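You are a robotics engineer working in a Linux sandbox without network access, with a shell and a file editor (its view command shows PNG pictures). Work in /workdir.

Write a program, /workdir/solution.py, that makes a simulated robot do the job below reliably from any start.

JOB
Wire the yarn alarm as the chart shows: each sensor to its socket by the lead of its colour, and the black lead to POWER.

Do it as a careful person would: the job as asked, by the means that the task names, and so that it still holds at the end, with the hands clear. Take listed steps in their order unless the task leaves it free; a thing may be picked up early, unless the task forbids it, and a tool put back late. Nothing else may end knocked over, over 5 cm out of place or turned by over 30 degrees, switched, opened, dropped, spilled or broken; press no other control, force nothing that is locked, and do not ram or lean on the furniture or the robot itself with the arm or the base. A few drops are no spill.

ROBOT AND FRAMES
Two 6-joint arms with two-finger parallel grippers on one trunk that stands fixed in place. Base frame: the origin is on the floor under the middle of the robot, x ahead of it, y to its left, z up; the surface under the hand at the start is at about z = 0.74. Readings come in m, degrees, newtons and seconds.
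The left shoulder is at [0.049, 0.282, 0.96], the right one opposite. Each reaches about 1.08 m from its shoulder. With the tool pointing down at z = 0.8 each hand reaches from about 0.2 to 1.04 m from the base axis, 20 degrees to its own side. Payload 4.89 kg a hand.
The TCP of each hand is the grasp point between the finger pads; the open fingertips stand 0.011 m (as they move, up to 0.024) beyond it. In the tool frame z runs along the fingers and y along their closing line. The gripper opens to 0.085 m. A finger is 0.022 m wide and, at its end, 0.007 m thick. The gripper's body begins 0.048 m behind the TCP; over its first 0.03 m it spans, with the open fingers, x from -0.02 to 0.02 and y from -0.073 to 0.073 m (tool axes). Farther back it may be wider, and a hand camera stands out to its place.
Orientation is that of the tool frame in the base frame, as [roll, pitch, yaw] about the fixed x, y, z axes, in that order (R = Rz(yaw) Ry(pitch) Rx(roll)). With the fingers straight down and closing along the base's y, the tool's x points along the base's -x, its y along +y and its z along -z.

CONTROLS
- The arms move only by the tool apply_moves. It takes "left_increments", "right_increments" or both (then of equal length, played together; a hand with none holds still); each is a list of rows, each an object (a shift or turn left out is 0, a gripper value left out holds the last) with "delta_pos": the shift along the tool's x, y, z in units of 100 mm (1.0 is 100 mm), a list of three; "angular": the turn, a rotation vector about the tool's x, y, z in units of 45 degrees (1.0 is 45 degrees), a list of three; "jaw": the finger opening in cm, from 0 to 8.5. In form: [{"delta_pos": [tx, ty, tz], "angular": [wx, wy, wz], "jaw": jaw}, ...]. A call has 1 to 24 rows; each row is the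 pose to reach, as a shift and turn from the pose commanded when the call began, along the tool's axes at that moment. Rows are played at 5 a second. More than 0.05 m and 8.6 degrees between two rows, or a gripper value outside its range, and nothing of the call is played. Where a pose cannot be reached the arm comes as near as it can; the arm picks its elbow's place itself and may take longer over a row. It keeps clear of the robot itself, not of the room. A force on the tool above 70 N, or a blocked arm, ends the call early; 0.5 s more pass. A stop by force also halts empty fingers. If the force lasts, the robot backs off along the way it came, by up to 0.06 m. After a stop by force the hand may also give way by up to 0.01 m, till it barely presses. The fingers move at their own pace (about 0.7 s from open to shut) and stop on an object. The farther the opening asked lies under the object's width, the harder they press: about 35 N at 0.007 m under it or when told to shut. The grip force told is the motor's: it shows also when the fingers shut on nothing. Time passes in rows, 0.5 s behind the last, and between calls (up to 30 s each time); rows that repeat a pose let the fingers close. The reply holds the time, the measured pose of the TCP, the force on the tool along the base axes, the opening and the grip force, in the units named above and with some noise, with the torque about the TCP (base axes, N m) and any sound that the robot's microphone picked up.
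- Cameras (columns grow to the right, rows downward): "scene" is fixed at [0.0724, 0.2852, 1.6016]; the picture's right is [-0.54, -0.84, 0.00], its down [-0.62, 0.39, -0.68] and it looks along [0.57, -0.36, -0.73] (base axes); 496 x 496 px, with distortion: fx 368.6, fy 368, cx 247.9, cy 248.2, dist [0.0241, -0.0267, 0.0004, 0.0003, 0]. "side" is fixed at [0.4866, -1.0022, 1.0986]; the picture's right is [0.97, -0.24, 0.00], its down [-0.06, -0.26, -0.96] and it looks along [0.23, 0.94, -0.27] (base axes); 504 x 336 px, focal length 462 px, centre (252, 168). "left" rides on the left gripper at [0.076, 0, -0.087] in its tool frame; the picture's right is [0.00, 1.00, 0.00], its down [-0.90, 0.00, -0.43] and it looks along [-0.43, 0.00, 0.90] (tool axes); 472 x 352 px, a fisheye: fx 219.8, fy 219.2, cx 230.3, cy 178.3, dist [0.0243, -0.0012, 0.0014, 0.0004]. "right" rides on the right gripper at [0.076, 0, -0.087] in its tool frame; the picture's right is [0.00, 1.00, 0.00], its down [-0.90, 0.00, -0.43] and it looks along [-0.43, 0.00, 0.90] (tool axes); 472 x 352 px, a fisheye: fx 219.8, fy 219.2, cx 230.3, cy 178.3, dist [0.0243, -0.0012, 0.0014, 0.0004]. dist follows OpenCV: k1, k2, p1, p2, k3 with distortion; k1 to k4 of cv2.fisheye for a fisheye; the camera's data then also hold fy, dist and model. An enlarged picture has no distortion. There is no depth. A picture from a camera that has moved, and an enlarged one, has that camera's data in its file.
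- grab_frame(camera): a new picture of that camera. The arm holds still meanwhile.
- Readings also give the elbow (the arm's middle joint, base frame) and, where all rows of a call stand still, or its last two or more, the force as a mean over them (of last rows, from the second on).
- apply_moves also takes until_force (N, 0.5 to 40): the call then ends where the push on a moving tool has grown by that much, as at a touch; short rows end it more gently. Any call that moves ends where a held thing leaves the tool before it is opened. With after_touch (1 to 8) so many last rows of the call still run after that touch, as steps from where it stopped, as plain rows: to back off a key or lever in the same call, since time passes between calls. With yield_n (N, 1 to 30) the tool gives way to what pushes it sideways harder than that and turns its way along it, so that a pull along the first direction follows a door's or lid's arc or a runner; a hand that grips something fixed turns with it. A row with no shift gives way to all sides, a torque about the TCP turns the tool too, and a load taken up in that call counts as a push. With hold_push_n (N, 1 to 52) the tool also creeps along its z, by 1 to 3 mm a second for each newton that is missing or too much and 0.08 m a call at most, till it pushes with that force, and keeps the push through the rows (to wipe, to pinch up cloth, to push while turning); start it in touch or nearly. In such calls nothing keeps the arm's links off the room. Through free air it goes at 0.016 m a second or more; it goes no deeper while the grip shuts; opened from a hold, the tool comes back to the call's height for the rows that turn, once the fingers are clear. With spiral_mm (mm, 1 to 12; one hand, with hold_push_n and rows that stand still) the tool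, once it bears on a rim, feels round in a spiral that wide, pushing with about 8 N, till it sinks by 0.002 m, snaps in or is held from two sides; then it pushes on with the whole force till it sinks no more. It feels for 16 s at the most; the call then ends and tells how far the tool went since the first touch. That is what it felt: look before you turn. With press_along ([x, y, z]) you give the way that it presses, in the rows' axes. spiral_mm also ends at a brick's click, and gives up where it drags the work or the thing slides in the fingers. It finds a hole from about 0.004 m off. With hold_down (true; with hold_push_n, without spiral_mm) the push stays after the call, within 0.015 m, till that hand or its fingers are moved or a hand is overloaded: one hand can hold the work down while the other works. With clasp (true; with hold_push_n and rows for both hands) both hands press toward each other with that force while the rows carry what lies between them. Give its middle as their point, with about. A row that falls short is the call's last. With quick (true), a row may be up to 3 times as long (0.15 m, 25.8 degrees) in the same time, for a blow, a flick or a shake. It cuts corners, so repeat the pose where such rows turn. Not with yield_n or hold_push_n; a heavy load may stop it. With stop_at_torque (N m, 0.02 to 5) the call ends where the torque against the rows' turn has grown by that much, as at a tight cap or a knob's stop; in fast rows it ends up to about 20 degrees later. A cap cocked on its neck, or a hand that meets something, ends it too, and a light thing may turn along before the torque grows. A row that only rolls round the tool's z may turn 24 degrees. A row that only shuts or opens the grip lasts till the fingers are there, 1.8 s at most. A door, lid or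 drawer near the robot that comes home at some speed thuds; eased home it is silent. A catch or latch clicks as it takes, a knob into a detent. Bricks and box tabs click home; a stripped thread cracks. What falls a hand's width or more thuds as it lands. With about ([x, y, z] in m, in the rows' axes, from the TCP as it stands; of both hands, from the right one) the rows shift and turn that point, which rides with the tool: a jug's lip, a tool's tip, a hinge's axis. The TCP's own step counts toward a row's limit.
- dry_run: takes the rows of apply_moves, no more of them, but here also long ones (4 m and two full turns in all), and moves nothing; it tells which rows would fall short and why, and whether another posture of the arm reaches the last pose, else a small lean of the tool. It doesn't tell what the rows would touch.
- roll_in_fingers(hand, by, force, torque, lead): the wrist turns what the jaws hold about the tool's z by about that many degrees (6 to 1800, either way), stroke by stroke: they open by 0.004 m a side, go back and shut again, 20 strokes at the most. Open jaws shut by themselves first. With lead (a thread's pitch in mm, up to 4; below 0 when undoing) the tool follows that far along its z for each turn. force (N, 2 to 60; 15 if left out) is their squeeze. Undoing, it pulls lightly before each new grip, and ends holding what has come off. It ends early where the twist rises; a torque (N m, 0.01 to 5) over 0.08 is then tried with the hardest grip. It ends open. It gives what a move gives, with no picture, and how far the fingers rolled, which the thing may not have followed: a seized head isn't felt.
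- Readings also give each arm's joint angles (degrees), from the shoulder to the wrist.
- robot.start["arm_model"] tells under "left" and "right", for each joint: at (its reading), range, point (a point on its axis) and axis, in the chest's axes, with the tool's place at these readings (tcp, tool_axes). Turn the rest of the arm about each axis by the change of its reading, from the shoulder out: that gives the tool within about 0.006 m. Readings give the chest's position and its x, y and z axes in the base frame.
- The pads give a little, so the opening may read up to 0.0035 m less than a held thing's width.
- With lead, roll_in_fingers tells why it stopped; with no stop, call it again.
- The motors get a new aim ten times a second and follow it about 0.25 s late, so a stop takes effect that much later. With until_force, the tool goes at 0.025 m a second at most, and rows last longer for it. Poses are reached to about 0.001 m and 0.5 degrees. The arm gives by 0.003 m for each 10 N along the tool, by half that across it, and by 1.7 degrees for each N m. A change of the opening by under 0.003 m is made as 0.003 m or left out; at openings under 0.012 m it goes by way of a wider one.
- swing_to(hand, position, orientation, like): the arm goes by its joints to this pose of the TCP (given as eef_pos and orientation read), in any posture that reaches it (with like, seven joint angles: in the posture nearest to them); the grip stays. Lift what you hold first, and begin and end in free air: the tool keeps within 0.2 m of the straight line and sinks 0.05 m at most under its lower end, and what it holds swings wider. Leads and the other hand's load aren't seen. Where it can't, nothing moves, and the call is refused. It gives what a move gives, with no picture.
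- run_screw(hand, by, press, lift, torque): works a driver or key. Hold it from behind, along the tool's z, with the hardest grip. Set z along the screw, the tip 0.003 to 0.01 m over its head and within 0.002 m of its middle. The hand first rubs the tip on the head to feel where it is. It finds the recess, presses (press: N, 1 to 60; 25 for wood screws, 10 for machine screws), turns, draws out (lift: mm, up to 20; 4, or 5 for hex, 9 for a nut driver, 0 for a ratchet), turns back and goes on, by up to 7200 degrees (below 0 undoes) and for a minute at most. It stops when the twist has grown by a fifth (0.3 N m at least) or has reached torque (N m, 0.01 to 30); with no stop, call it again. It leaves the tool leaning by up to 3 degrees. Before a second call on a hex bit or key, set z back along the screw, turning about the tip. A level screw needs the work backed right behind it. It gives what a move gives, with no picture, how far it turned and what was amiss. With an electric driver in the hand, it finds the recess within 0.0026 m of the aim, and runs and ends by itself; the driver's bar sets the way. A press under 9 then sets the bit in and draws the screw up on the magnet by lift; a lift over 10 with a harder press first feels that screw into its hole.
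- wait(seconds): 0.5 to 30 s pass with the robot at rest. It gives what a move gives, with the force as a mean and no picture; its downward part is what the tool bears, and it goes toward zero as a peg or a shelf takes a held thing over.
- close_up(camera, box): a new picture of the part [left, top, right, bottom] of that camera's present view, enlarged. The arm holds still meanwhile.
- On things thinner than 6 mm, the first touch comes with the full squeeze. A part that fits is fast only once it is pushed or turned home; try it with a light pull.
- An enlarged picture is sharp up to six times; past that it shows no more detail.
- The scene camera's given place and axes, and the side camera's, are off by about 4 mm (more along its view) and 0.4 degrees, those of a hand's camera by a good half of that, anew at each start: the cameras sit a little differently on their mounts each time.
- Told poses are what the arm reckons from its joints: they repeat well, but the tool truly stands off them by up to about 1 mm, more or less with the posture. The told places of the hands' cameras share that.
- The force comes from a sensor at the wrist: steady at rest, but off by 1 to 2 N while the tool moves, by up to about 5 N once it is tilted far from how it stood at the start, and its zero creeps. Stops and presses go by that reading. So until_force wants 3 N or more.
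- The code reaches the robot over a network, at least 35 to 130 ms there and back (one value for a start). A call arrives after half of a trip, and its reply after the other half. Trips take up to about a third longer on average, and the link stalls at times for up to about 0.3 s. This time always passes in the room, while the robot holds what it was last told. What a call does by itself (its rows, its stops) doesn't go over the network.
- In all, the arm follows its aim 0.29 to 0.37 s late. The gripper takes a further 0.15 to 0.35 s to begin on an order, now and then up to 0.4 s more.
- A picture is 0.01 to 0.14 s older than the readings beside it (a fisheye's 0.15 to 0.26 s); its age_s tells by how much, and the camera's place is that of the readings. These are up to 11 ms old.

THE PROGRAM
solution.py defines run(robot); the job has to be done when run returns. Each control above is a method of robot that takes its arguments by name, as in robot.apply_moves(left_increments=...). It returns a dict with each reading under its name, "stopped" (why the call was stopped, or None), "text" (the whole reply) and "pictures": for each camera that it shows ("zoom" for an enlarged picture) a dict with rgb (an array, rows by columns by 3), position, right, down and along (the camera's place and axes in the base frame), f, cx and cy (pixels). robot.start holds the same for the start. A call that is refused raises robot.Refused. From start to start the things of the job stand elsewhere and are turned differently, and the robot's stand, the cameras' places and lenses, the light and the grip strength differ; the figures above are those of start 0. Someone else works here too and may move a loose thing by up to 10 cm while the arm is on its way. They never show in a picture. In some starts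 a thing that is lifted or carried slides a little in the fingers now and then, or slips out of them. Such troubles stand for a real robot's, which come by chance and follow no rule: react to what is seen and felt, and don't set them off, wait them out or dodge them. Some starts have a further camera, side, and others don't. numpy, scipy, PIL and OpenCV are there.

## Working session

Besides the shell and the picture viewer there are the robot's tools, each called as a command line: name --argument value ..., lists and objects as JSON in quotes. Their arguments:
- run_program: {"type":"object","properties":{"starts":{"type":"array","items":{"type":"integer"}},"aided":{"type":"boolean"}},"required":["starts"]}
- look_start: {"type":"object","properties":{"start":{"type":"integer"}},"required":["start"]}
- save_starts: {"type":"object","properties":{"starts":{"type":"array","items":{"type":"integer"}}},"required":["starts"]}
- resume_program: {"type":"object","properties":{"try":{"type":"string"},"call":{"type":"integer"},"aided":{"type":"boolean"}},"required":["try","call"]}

Start 0 reads:
clock: 0.0
left_eef_pos: [0.5874, 0.2416, 1.0003]
left_orientation: [180.0, 0.0, -180.0]
left_wrist_force: [0.0, 0.0, 0.0]
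left_ft_torque: [0.0, 0.0, 0.0]
left_opening: 0.0853
left_finger_force: 0.0
left_joint angles: [4.8, 9.9, 0.0, 100.5, 110.4, 90.0, 4.8]
left_elbow: [0.1321, 0.407, 1.3789]
right_eef_pos: [0.6456, -0.3804, 1.0529]
right_orientation: [-179.9, 0.1, 180.0]
right_wrist_force: [0.0, 0.0, 0.0]
right_ft_torque: [0.0, 0.0, 0.0]
right_opening: 0.0853
right_finger_force: 0.0
right_joint angles: [-9.2, 11.9, 0.0, 90.0, 102.0, 90.1, -9.3]
right_elbow: [0.1481, -0.427, 1.3758]
chest position: [-0.0001, -0.0001, 0.96]
chest axes: [[1.0, -0.0004, 0.0], [0.0004, 1.0, 0.0], [0.0, 0.0, 1.0]]
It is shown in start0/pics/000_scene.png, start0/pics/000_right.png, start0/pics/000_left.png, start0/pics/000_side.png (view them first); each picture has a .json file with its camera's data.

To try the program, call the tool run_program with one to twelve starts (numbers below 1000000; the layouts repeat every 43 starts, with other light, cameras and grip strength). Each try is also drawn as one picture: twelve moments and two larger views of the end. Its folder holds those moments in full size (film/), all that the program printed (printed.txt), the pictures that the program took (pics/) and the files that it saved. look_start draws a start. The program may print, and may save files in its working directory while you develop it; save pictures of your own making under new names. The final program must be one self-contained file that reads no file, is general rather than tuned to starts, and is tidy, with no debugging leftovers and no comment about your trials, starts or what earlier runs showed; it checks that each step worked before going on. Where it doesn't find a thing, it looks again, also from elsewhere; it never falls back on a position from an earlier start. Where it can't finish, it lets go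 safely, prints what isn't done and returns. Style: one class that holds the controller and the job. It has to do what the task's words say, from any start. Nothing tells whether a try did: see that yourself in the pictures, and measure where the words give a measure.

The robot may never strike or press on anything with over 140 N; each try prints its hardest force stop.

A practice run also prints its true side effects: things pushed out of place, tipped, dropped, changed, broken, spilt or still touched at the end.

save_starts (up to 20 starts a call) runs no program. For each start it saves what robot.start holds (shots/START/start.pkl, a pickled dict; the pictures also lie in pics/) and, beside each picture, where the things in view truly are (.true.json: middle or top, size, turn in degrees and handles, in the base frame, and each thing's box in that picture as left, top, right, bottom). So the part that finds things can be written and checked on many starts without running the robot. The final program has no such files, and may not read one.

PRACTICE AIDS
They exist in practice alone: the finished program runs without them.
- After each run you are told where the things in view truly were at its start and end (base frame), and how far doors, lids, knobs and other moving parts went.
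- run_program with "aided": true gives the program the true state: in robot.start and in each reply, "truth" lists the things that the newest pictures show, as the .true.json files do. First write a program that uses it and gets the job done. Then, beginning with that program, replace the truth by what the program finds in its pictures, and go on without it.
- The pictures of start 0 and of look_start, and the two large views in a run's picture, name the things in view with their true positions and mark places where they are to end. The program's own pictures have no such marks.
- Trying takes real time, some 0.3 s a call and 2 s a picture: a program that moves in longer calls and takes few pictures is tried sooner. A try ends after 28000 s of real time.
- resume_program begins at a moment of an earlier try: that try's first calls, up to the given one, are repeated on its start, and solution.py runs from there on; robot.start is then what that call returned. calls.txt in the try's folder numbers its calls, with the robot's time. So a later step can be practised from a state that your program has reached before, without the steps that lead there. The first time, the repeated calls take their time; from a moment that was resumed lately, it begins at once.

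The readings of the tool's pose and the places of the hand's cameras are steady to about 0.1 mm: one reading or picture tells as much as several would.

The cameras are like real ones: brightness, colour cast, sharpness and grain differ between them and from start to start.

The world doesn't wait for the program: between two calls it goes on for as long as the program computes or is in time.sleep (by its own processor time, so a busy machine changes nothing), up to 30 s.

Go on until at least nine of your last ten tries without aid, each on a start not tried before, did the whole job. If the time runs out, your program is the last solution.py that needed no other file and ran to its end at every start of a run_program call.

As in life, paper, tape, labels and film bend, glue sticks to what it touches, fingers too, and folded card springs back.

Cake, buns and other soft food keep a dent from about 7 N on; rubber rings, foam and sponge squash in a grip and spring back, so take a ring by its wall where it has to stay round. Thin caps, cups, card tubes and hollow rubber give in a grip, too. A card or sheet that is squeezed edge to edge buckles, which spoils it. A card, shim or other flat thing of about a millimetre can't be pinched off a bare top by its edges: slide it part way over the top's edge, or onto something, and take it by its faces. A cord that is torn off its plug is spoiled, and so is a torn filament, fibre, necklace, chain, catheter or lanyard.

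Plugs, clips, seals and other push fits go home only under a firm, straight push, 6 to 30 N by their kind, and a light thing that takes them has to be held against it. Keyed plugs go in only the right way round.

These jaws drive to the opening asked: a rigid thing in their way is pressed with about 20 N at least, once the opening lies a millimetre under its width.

```bash
cd /workdir; ls -laR . | head -50; cat start0/pics/*.json | head -150; nproc; free -g
```

```text
.:
total 16
drwxr-xr-x  4 agent agent 4096 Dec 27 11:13 .
drwxr-xr-x 22 root  root  4096 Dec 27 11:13 ..
drwxr-xr-x  2 agent agent 4096 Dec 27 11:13 pics
drwxr-xr-x  3 agent agent 4096 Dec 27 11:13 start0

./pics:
total 8
drwxr-xr-x 2 agent agent 4096 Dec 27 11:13 .
drwxr-xr-x 4 agent agent 4096 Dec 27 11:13 ..

./start0:
total 12
drwxr-xr-x 3 agent agent 4096 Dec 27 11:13 .
drwxr-xr-x 4 agent agent 4096 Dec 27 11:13 ..
drwxr-xr-x 2 agent agent 4096 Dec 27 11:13 pics

./start0/pics:
total 1148
drwxr-xr-x 2 agent agent   4096 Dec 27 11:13 .
drwxr-xr-x 3 agent agent   4096 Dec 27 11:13 ..
-rw-r--r-- 1 agent agent    268 Jan  1  1970 000_left.json
-rw-r--r-- 1 agent agent 247083 Jan  1  1970 000_left.png
-rw-r--r-- 1 agent agent    272 Jan  1  1970 000_right.json
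-rw-r--r-- 1 agent agent 236495 Jan  1  1970 000_right.png
-rw-r--r-- 1 agent agent    277 Jan  1  1970 000_scene.json
-rw-r--r-- 1 agent agent 364584 Jan  1  1970 000_scene.png
-rw-r--r-- 1 agent agent    198 Jan  1  1970 000_side.json
-rw-r--r-- 1 agent agent 294664 Jan  1  1970 000_side.png
{"position": [0.5116, 0.2408, 1.0873], "right": [0.0002, 1.0, -0.001], "down": [0.9019, 0.0003, 0.432], "along": [0.432, -0.001, -0.9019], "f": 219.8, "cx": 230.3, "cy": 178.3, "fy": 219.2, "dist": [0.0243, -0.0012, 0.0014, 0.0004], "model": "fisheye", "age_s": 0.196}{"position": [0.5695, -0.3808, 1.14], "right": [-0.0012, 1.0, -0.0031], "down": [0.9016, 0.0025, 0.4326], "along": [0.4326, -0.0023, -0.9016], "f": 219.8, "cx": 230.3, "cy": 178.3, "fy": 219.2, "dist": [0.0243, -0.0012, 0.0014, 0.0004], "model": "fisheye", "age_s": 0.252}{"position": [0.0724, 0.2852, 1.6016], "right": [-0.5364, -0.8439, 0.0], "down": [-0.6201, 0.3941, -0.6783], "along": [0.5725, -0.3639, -0.7348], "f": 368.6, "cx": 247.9, "cy": 248.2, "fy": 368.0, "dist": [0.0241, -0.0267, 0.0004, 0.0003, 0], "model": "radial", "age_s": 0.041}{"position": [0.4866, -1.0022, 1.0986], "right": [0.9716, -0.2367, 0.0], "down": [-0.0629, -0.2582, -0.964], "along": [0.2282, 0.9366, -0.2658], "f": 461.6, "cx": 252.0, "cy": 168.0, "age_s": 0.028}2
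               total        used        free      shared  buff/cache   available
Mem:               3           0           3           0           0           3
Swap:              0           0           0
```

View /workdir/start0/pics/000_scene.png

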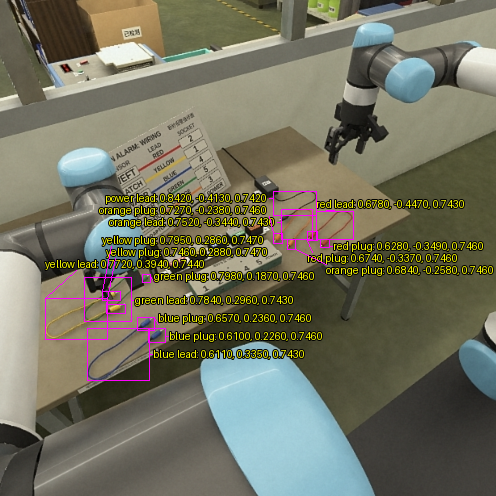

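View /workdir/start0/pics/000_right.png

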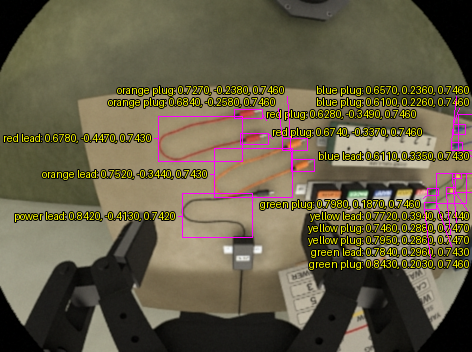

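View /workdir/start0/pics/000_left.png

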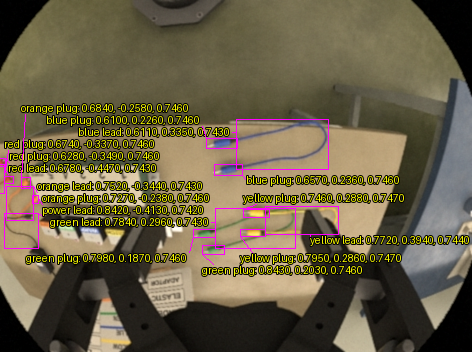

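View /workdir/start0/pics/000_side.png

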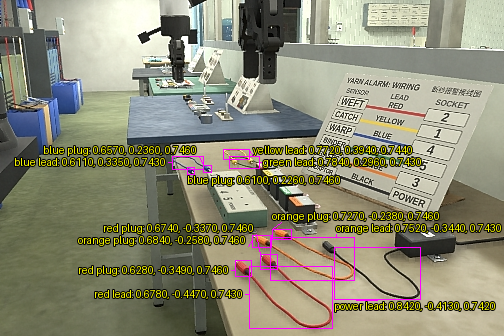

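save_starts --starts '[0,1,2,3,4,5,6,7,8,9,10,11,12,13,14,15,16,17,18,19]'

```text
shots/0: start.pkl, pics/000_scene.true.json, pics/000_right.true.json, pics/000_left.true.json, pics/000_side.true.json
shots/1: start.pkl, pics/000_scene.true.json, pics/000_right.true.json, pics/000_left.true.json, pics/000_side.true.json
shots/2: start.pkl, pics/000_scene.true.json, pics/000_right.true.json, pics/000_left.true.json, pics/000_side.true.json
shots/3: start.pkl, pics/000_scene.true.json, pics/000_right.true.json, pics/000_left.true.json, pics/000_side.true.json
shots/4: start.pkl, pics/000_scene.true.json, pics/000_right.true.json, pics/000_left.true.json, pics/000_side.true.json
shots/5: start.pkl, pics/000_scene.true.json, pics/000_right.true.json, pics/000_left.true.json, pics/000_side.true.json
shots/6: start.pkl, pics/000_scene.true.json, pics/000_right.true.json, pics/000_left.true.json, pics/000_side.true.json
shots/7: start.pkl, pics/000_scene.true.json, pics/000_right.true.json, pics/000_left.true.json, pics/000_side.true.json
shots/8: start.pkl, pics/000_scene.true.json, pics/000_right.true.json, pics/000_left.true.json, pics/000_side.true.json
shots/9: start.pkl, pics/000_scene.true.json, pics/000_right.true.json, pics/000_left.true.json, pics/000_side.true.json
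shots/10: start.pkl, pics/000_scene.true.json, pics/000_right.true.json, pics/000_left.true.json, pics/000_side.true.json
shots/11: start.pkl, pics/000_scene.true.json, pics/000_right.true.json, pics/000_left.true.json, pics/000_side.true.json
shots/12: start.pkl, pics/000_scene.true.json, pics/000_right.true.json, pics/000_left.true.json, pics/000_side.true.json
shots/13: start.pkl, pics/000_scene.true.json, pics/000_right.true.json, pics/000_left.true.json, pics/000_side.true.json
shots/14: start.pkl, pics/000_scene.true.json, pics/000_right.true.json, pics/000_left.true.json, pics/000_side.true.json
shots/15: start.pkl, pics/000_scene.true.json, pics/000_right.true.json, pics/000_left.true.json, pics/000_side.true.json
shots/16: start.pkl, pics/000_scene.true.json, pics/000_right.true.json, pics/000_left.true.json, pics/000_side.true.json
shots/17: start.pkl, pics/000_scene.true.json, pics/000_right.true.json, pics/000_left.true.json, pics/000_side.true.json
shots/18: start.pkl, pics/000_scene.true.json, pics/000_right.true.json, pics/000_left.true.json, pics/000_side.true.json
shots/19: start.pkl, pics/000_scene.true.json, pics/000_right.true.json, pics/000_left.true.json, pics/000_side.true.json
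```

```bash
cd /workdir; ls -la shots/0 shots/0/pics; cat shots/0/pics/000_scene.true.json; echo; python3 -c "
import pickle
s=pickle.load(open('shots/0/start.pkl','rb'))
for k,v in s.items():
    if k=='pictures':
        for c,p in v.items(): print(c,{a:(b.shape if a=='rgb' else b) for a,b in p.items()})
    else: print(k,v)
"; python3 -c "import cv2,scipy,PIL,numpy,sys; print(sys.version,cv2.__version__,scipy.__version__,PIL.__version__,numpy.__version__)"; pip list 2>/dev/null; fc-list | head -30
```

```text
shots/0:
total 2208
drwxr-xr-x  3 agent agent    4096 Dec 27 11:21 .
drwxr-xr-x 22 agent agent    4096 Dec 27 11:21 ..
drwxr-xr-x  2 agent agent    4096 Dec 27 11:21 pics
-rw-r--r--  1 agent agent 2248292 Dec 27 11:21 start.pkl

shots/0/pics:
total 1104
drwxr-xr-x 2 agent agent   4096 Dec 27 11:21 .
drwxr-xr-x 3 agent agent   4096 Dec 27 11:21 ..
-rw-r--r-- 1 agent agent    268 Jan  1  1970 000_left.json
-rw-r--r-- 1 agent agent 228091 Jan  1  1970 000_left.png
-rw-r--r-- 1 agent agent   2973 Jan  1  1970 000_left.true.json
-rw-r--r-- 1 agent agent    272 Jan  1  1970 000_right.json
-rw-r--r-- 1 agent agent 215801 Jan  1  1970 000_right.png
-rw-r--r-- 1 agent agent   2991 Jan  1  1970 000_right.true.json
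-rw-r--r-- 1 agent agent    277 Jan  1  1970 000_scene.json
-rw-r--r-- 1 agent agent 358971 Jan  1  1970 000_scene.png
-rw-r--r-- 1 agent agent   2959 Jan  1  1970 000_scene.true.json
-rw-r--r-- 1 agent agent    198 Jan  1  1970 000_side.json
-rw-r--r-- 1 agent agent 281807 Jan  1  1970 000_side.png
-rw-r--r-- 1 agent agent   2875 Jan  1  1970 000_side.true.json
{"time_s": 0.0, "things": [{"name": "red lead", "centre": [0.678, -0.447, 0.743], "corners": [[0.679, -0.516, 0.742], [0.714, -0.505, 0.742], [0.68, -0.36, 0.746], [0.634, -0.372, 0.746]], "top_z": 0.746, "box": [316, 211, 353, 239]}, {"name": "red plug", "centre": [0.628, -0.349, 0.746], "size": [0.013, 0.013, 0.05], "yaw": -171.0, "tilt": 90, "foot_top_z": [0.74, 0.753], "box": [320, 239, 329, 247]}, {"name": "red plug", "centre": [0.674, -0.337, 0.746], "size": [0.013, 0.013, 0.05], "yaw": 38.0, "tilt": 90, "foot_top_z": [0.74, 0.753], "box": [307, 231, 317, 240]}, {"name": "yellow lead", "centre": [0.772, 0.394, 0.744], "corners": [[0.747, 0.311, 0.747], [0.796, 0.309, 0.747], [0.792, 0.457, 0.742], [0.75, 0.457, 0.742]], "top_z": 0.747, "box": [45, 298, 107, 339]}, {"name": "yellow plug", "centre": [0.746, 0.288, 0.747], "size": [0.013, 0.013, 0.05], "yaw": -134.0, "tilt": 88, "foot_top_z": [0.739, 0.754], "box": [106, 304, 125, 313]}, {"name": "yellow plug", "centre": [0.795, 0.286, 0.747], "size": [0.013, 0.013, 0.05], "yaw": -20.0, "tilt": 89, "foot_top_z": [0.739, 0.754], "box": [102, 291, 120, 300]}, {"name": "blue lead", "centre": [0.611, 0.335, 0.743], "corners": [[0.605, 0.248, 0.746], [0.653, 0.258, 0.746], [0.612, 0.403, 0.742], [0.577, 0.391, 0.742]], "top_z": 0.746, "box": [87, 328, 149, 380]}, {"name": "blue plug", "centre": [0.61, 0.226, 0.746], "size": [0.013, 0.013, 0.05], "yaw": -174.0, "tilt":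 90, "foot_top_z": [0.74, 0.753], "box": [148, 328, 165, 342]}, {"name": "blue plug", "centre": [0.657, 0.236, 0.746], "size": [0.013, 0.013, 0.05], "yaw": 20.0, "tilt": 90, "foot_top_z": [0.74, 0.753], "box": [137, 317, 154, 330]}, {"name": "green lead", "centre": [0.784, 0.296, 0.743], "corners": [[0.79, 0.209, 0.746], [0.835, 0.225, 0.746], [0.777, 0.365, 0.742], [0.745, 0.354, 0.742]], "top_z": 0.746, "box": [84, 277, 131, 321]}, {"name": "green plug", "centre": [0.798, 0.187, 0.746], "size": [0.013, 0.013, 0.05], "yaw": 26.0, "tilt": 90, "foot_top_z": [0.74, 0.753], "box": [142, 274, 150, 282]}, {"name": "green plug", "centre": [0.843, 0.203, 0.746], "size": [0.013, 0.013, 0.05], "yaw": 47.0, "tilt": 90, "foot_top_z": [0.74, 0.753]}, {"name": "orange lead", "centre": [0.752, -0.344, 0.743], "corners": [[0.766, -0.412, 0.742], [0.798, -0.394, 0.742], [0.737, -0.258, 0.746], [0.694, -0.279, 0.746]], "top_z": 0.746, "box": [281, 209, 312, 239]}, {"name": "orange plug", "centre": [0.684, -0.258, 0.746], "size": [0.013, 0.013, 0.05], "yaw": -161.0, "tilt": 90, "foot_top_z": [0.74, 0.753], "box": [287, 239, 295, 249]}, {"name": "orange plug", "centre": [0.727, -0.238, 0.746], "size": [0.013, 0.013, 0.05], "yaw": -174.0, "tilt": 90, "foot_top_z": [0.74, 0.753], "box": [273, 233, 282, 243]}, {"name": "power lead", "centre": [0.842, -0.413, 0.742], "corners": [[0.856, -0.483, 0.742], [0.909, -0.35, 0.748], [0.793, -0.334, 0.746], [0.818, -0.47, 0.742]], "top_z": 0.748, "box": [273, 191, 316, 215]}]}
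stopped None
text clock: 0.0
left_eef_pos: [0.5874, 0.2416, 1.0003]
left_orientation: [180.0, 0.0, -180.0]
left_wrist_force: [0.0, 0.0, 0.0]
left_ft_torque: [0.0, 0.0, 0.0]
left_opening: 0.0853
left_finger_force: 0.0
left_joint angles: [4.8, 9.9, 0.0, 100.5, 110.4, 90.0, 4.8]
left_elbow: [0.1321, 0.407, 1.3789]
right_eef_pos: [0.6456, -0.3804, 1.0529]
right_orientation: [-179.9, 0.1, 180.0]
right_wrist_force: [0.0, 0.0, 0.0]
right_ft_torque: [0.0, 0.0, 0.0]
right_opening: 0.0853
right_finger_force: 0.0
right_joint angles: [-9.2, 11.9, 0.0, 90.0, 102.0, 90.1, -9.3]
right_elbow: [0.1481, -0.427, 1.3758]
chest position: [-0.0001, -0.0001, 0.96]
chest axes: [[1.0, -0.0004, 0.0], [0.0004, 1.0, 0.0], [0.0, 0.0, 1.0]]
clock 0.0
left_eef_pos [0.5874, 0.2416, 1.0003]
left_orientation [180.0, 0.0, -180.0]
left_wrist_force [0.0, 0.0, 0.0]
left_ft_torque [0.0, 0.0, 0.0]
left_opening 0.0853
left_finger_force 0.0
left_joint angles [4.8, 9.9, 0.0, 100.5, 110.4, 90.0, 4.8]
left_elbow [0.1321, 0.407, 1.3789]
right_eef_pos [0.6456, -0.3804, 1.0529]
right_orientation [-179.9, 0.1, 180.0]
right_wrist_force [0.0, 0.0, 0.0]
right_ft_torque [0.0, 0.0, 0.0]
right_opening 0.0853
right_finger_force 0.0
right_joint angles [-9.2, 11.9, 0.0, 90.0, 102.0, 90.1, -9.3]
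right_elbow [0.1481, -0.427, 1.3758]
chest position [-0.0001, -0.0001, 0.96]
chest axes [[1.0, -0.0004, 0.0], [0.0004, 1.0, 0.0], [0.0, 0.0, 1.0]]
scene {'position': array([0.0724, 0.2852, 1.6016]), 'right': array([-0.5364, -0.8439,  0.    ]), 'down': array([-0.6201,  0.3941, -0.6783]), 'along': array([ 0.5725, -0.3639, -0.7348]), 'f': 368.6, 'cx': 247.9, 'cy': 248.2, 'fy': 368.0, 'dist': array([ 0.0241, -0.0267,  0.0004,  0.0003,  0.    ]), 'model': 'radial', 'age_s': 0.041, 'rgb': (496, 496, 3)}
right {'position': array([ 0.5695, -0.3808,  1.14  ]), 'right': array([-0.0012,  1.    , -0.0031]), 'down': array([0.9016, 0.0025, 0.4326]), 'along': array([ 0.4326, -0.0023, -0.9016]), 'f': 219.8, 'cx': 230.3, 'cy': 178.3, 'fy': 219.2, 'dist': array([ 0.0243, -0.0012,  0.0014,  0.0004]), 'model': 'fisheye', 'age_s': 0.252, 'rgb': (352, 472, 3)}
left {'position': array([0.5116, 0.2408, 1.0873]), 'right': array([ 2.e-04,  1.e+00, -1.e-03]), 'down': array([9.019e-01, 3.000e-04, 4.320e-01]), 'along': array([ 0.432 , -0.001 , -0.9019]), 'f': 219.8, 'cx': 230.3, 'cy': 178.3, 'fy': 219.2, 'dist': array([ 0.0243, -0.0012,  0.0014,  0.0004]), 'model': 'fisheye', 'age_s': 0.196, 'rgb': (352, 472, 3)}
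side {'position': array([ 0.4866, -1.0022,  1.0986]), 'right': array([ 0.9716, -0.2367,  0.    ]), 'down': array([-0.0629, -0.2582, -0.964 ]), 'along': array([ 0.2282,  0.9366, -0.2658]), 'f': 461.6, 'cx': 252.0, 'cy': 168.0, 'age_s': 0.028, 'rgb': (336, 504, 3)}
arm_model {'left': {'at': [4.75, 9.87, 0.0, 100.5, 110.39, 90.02, 4.75], 'range': [[-170.0, 170.0], [-95.0, 112.0], [0.0, 0.0], [2.0, 164.0], [-66.0, 273.0], [-170.0, 170.0], [-175.0, 175.0]], 'point': [[0.06, 0.42, 0.0], [0.0486, 0.2825, 0.0], [0.0486, 0.2825, 0.0], [0.132, 0.407, 0.4187], [0.4982, 0.3765, 0.2823], [0.4877, 0.25, 0.2823], [0.5874, 0.2417, 0.1823]], 'axis': [[0.0, 0.0, -1.0], [0.0829, 0.9966, 0.0], [0.0, 0.0, 0.0], [0.0829, 0.9966, 0.0], [-0.0829, -0.9966, 0.0], [0.9966, -0.0829, 0.0004], [-0.0004, -0.0004, 1.0]], 'slides': [False, False, False, False, False, False, False], 'tcp': [0.5875, 0.2418, 0.0403], 'tool_axes': [[-1.0, 0.0, -0.0004], [0.0, 1.0, 0.0004], [0.0004, 0.0004, -1.0]]}, 'right': {'at': [-9.24, 11.93, 0.0, 90.01, 102.03, 90.11, -9.3], 'range': [[-170.0, 170.0], [-95.0, 112.0], [0.0, 0.0], [2.0, 164.0], [-66.0, 273.0], [-170.0, 170.0], [-175.0, 175.0]], 'point': [[0.06, -0.42, 0.0], [0.0822, -0.2838, 0.0], [0.0822, -0.2838, 0.0], [0.1479, -0.4272, 0.4158], [0.5264, -0.4888, 0.3347], [0.5468, -0.3635, 0.3347], [0.6456, -0.3797, 0.2348]], 'axis': [[0.0, 0.0, 1.0], [0.1606, 0.987, 0.0], [0.0, 0.0, 0.0], [0.1606, 0.987, 0.0], [-0.1606, -0.987, 0.0], [-0.987, 0.1606, -0.0015], [0.0011, -0.0021, -1.0]], 'slides': [False, False, False, False, False, False, False], 'tcp': [0.6458, -0.38, 0.0928], 'tool_axes': [[-1.0, -0.0009, -0.0011], [-0.0009, 1.0, -0.0021], [0.0011, -0.0021, -1.0]]}}
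3.13.15 (main, Aug  5 2026, 12:25:43) [GCC 15.3.0] 4.12.0 1.16.1 12.3.0 2.3.5bash: fc-list: command not found
```

save_starts --starts '[20,21,22,23,24,25,26,27,28,29,30,31,32,33,34,35,36,37,38,39]'

```text
shots/20: start.pkl, pics/000_scene.true.json, pics/000_right.true.json, pics/000_left.true.json, pics/000_side.true.json
shots/21: start.pkl, pics/000_scene.true.json, pics/000_right.true.json, pics/000_left.true.json, pics/000_side.true.json
shots/22: start.pkl, pics/000_scene.true.json, pics/000_right.true.json, pics/000_left.true.json, pics/000_side.true.json
shots/23: start.pkl, pics/000_scene.true.json, pics/000_right.true.json, pics/000_left.true.json, pics/000_side.true.json
shots/24: start.pkl, pics/000_scene.true.json, pics/000_right.true.json, pics/000_left.true.json, pics/000_side.true.json
shots/25: start.pkl, pics/000_scene.true.json, pics/000_right.true.json, pics/000_left.true.json, pics/000_side.true.json
shots/26: start.pkl, pics/000_scene.true.json, pics/000_right.true.json, pics/000_left.true.json, pics/000_side.true.json
shots/27: start.pkl, pics/000_scene.true.json, pics/000_right.true.json, pics/000_left.true.json, pics/000_side.true.json
shots/28: start.pkl, pics/000_scene.true.json, pics/000_right.true.json, pics/000_left.true.json, pics/000_side.true.json
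shots/29: start.pkl, pics/000_scene.true.json, pics/000_right.true.json, pics/000_left.true.json, pics/000_side.true.json
shots/30: start.pkl, pics/000_scene.true.json, pics/000_right.true.json, pics/000_left.true.json, pics/000_side.true.json
shots/31: start.pkl, pics/000_scene.true.json, pics/000_right.true.json, pics/000_left.true.json, pics/000_side.true.json
shots/32: start.pkl, pics/000_scene.true.json, pics/000_right.true.json, pics/000_left.true.json, pics/000_side.true.json
shots/33: start.pkl, pics/000_scene.true.json, pics/000_right.true.json, pics/000_left.true.json, pics/000_side.true.json
shots/34: start.pkl, pics/000_scene.true.json, pics/000_right.true.json, pics/000_left.true.json, pics/000_side.true.json
shots/35: start.pkl, pics/000_scene.true.json, pics/000_right.true.json, pics/000_left.true.json, pics/000_side.true.json
shots/36: start.pkl, pics/000_scene.true.json, pics/000_right.true.json, pics/000_left.true.json, pics/000_side.true.json
shots/37: start.pkl, pics/000_scene.true.json, pics/000_right.true.json, pics/000_left.true.json, pics/000_side.true.json
shots/38: start.pkl, pics/000_scene.true.json, pics/000_right.true.json, pics/000_left.true.json, pics/000_side.true.json
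shots/39: start.pkl, pics/000_scene.true.json, pics/000_right.true.json, pics/000_left.true.json, pics/000_side.true.json
```

```bash
cd /workdir; mkdir -p v; cat > mont.py <<'E'
import sys,cv2,numpy as np
def mont(files,out,cols=2,scale=1.0,labels=None):
    ims=[cv2.imread(f) if isinstance(f,str) else f for f in files]
    ims=[cv2.resize(i,None,fx=scale,fy=scale,interpolation=cv2.INTER_CUBIC if scale>1 else cv2.INTER_AREA) for i in ims]
    h=max(i.shape[0] for i in ims);w=max(i.shape[1] for i in ims)
    rows=(len(ims)+cols-1)//cols
    M=np.zeros((rows*h,cols*w,3),np.uint8)
    for k,i in enumerate(ims):
        if labels: cv2.putText(i,str(labels[k]),(3,14),0,0.5,(0,255,255),1)
        M[k//cols*h:k//cols*h+i.shape[0],k%cols*w:k%cols*w+i.shape[1]]=i
    cv2.imwrite(out,M)
if __name__=='__main__':
    mont(sys.argv[4:],sys.argv[1],int(sys.argv[2]),float(sys.argv[3]),[f.split('/')[-1] if 'shots' not in f else f for f in sys.argv[4:]])
E
python3 mont.py v/a.png 2 1.8 shots/0/pics/000_{scene,side,left,right}.png
python3 mont.py v/b.png 4 1 shots/{1..12}/pics/000_scene.png
```

```text
(no output)
```

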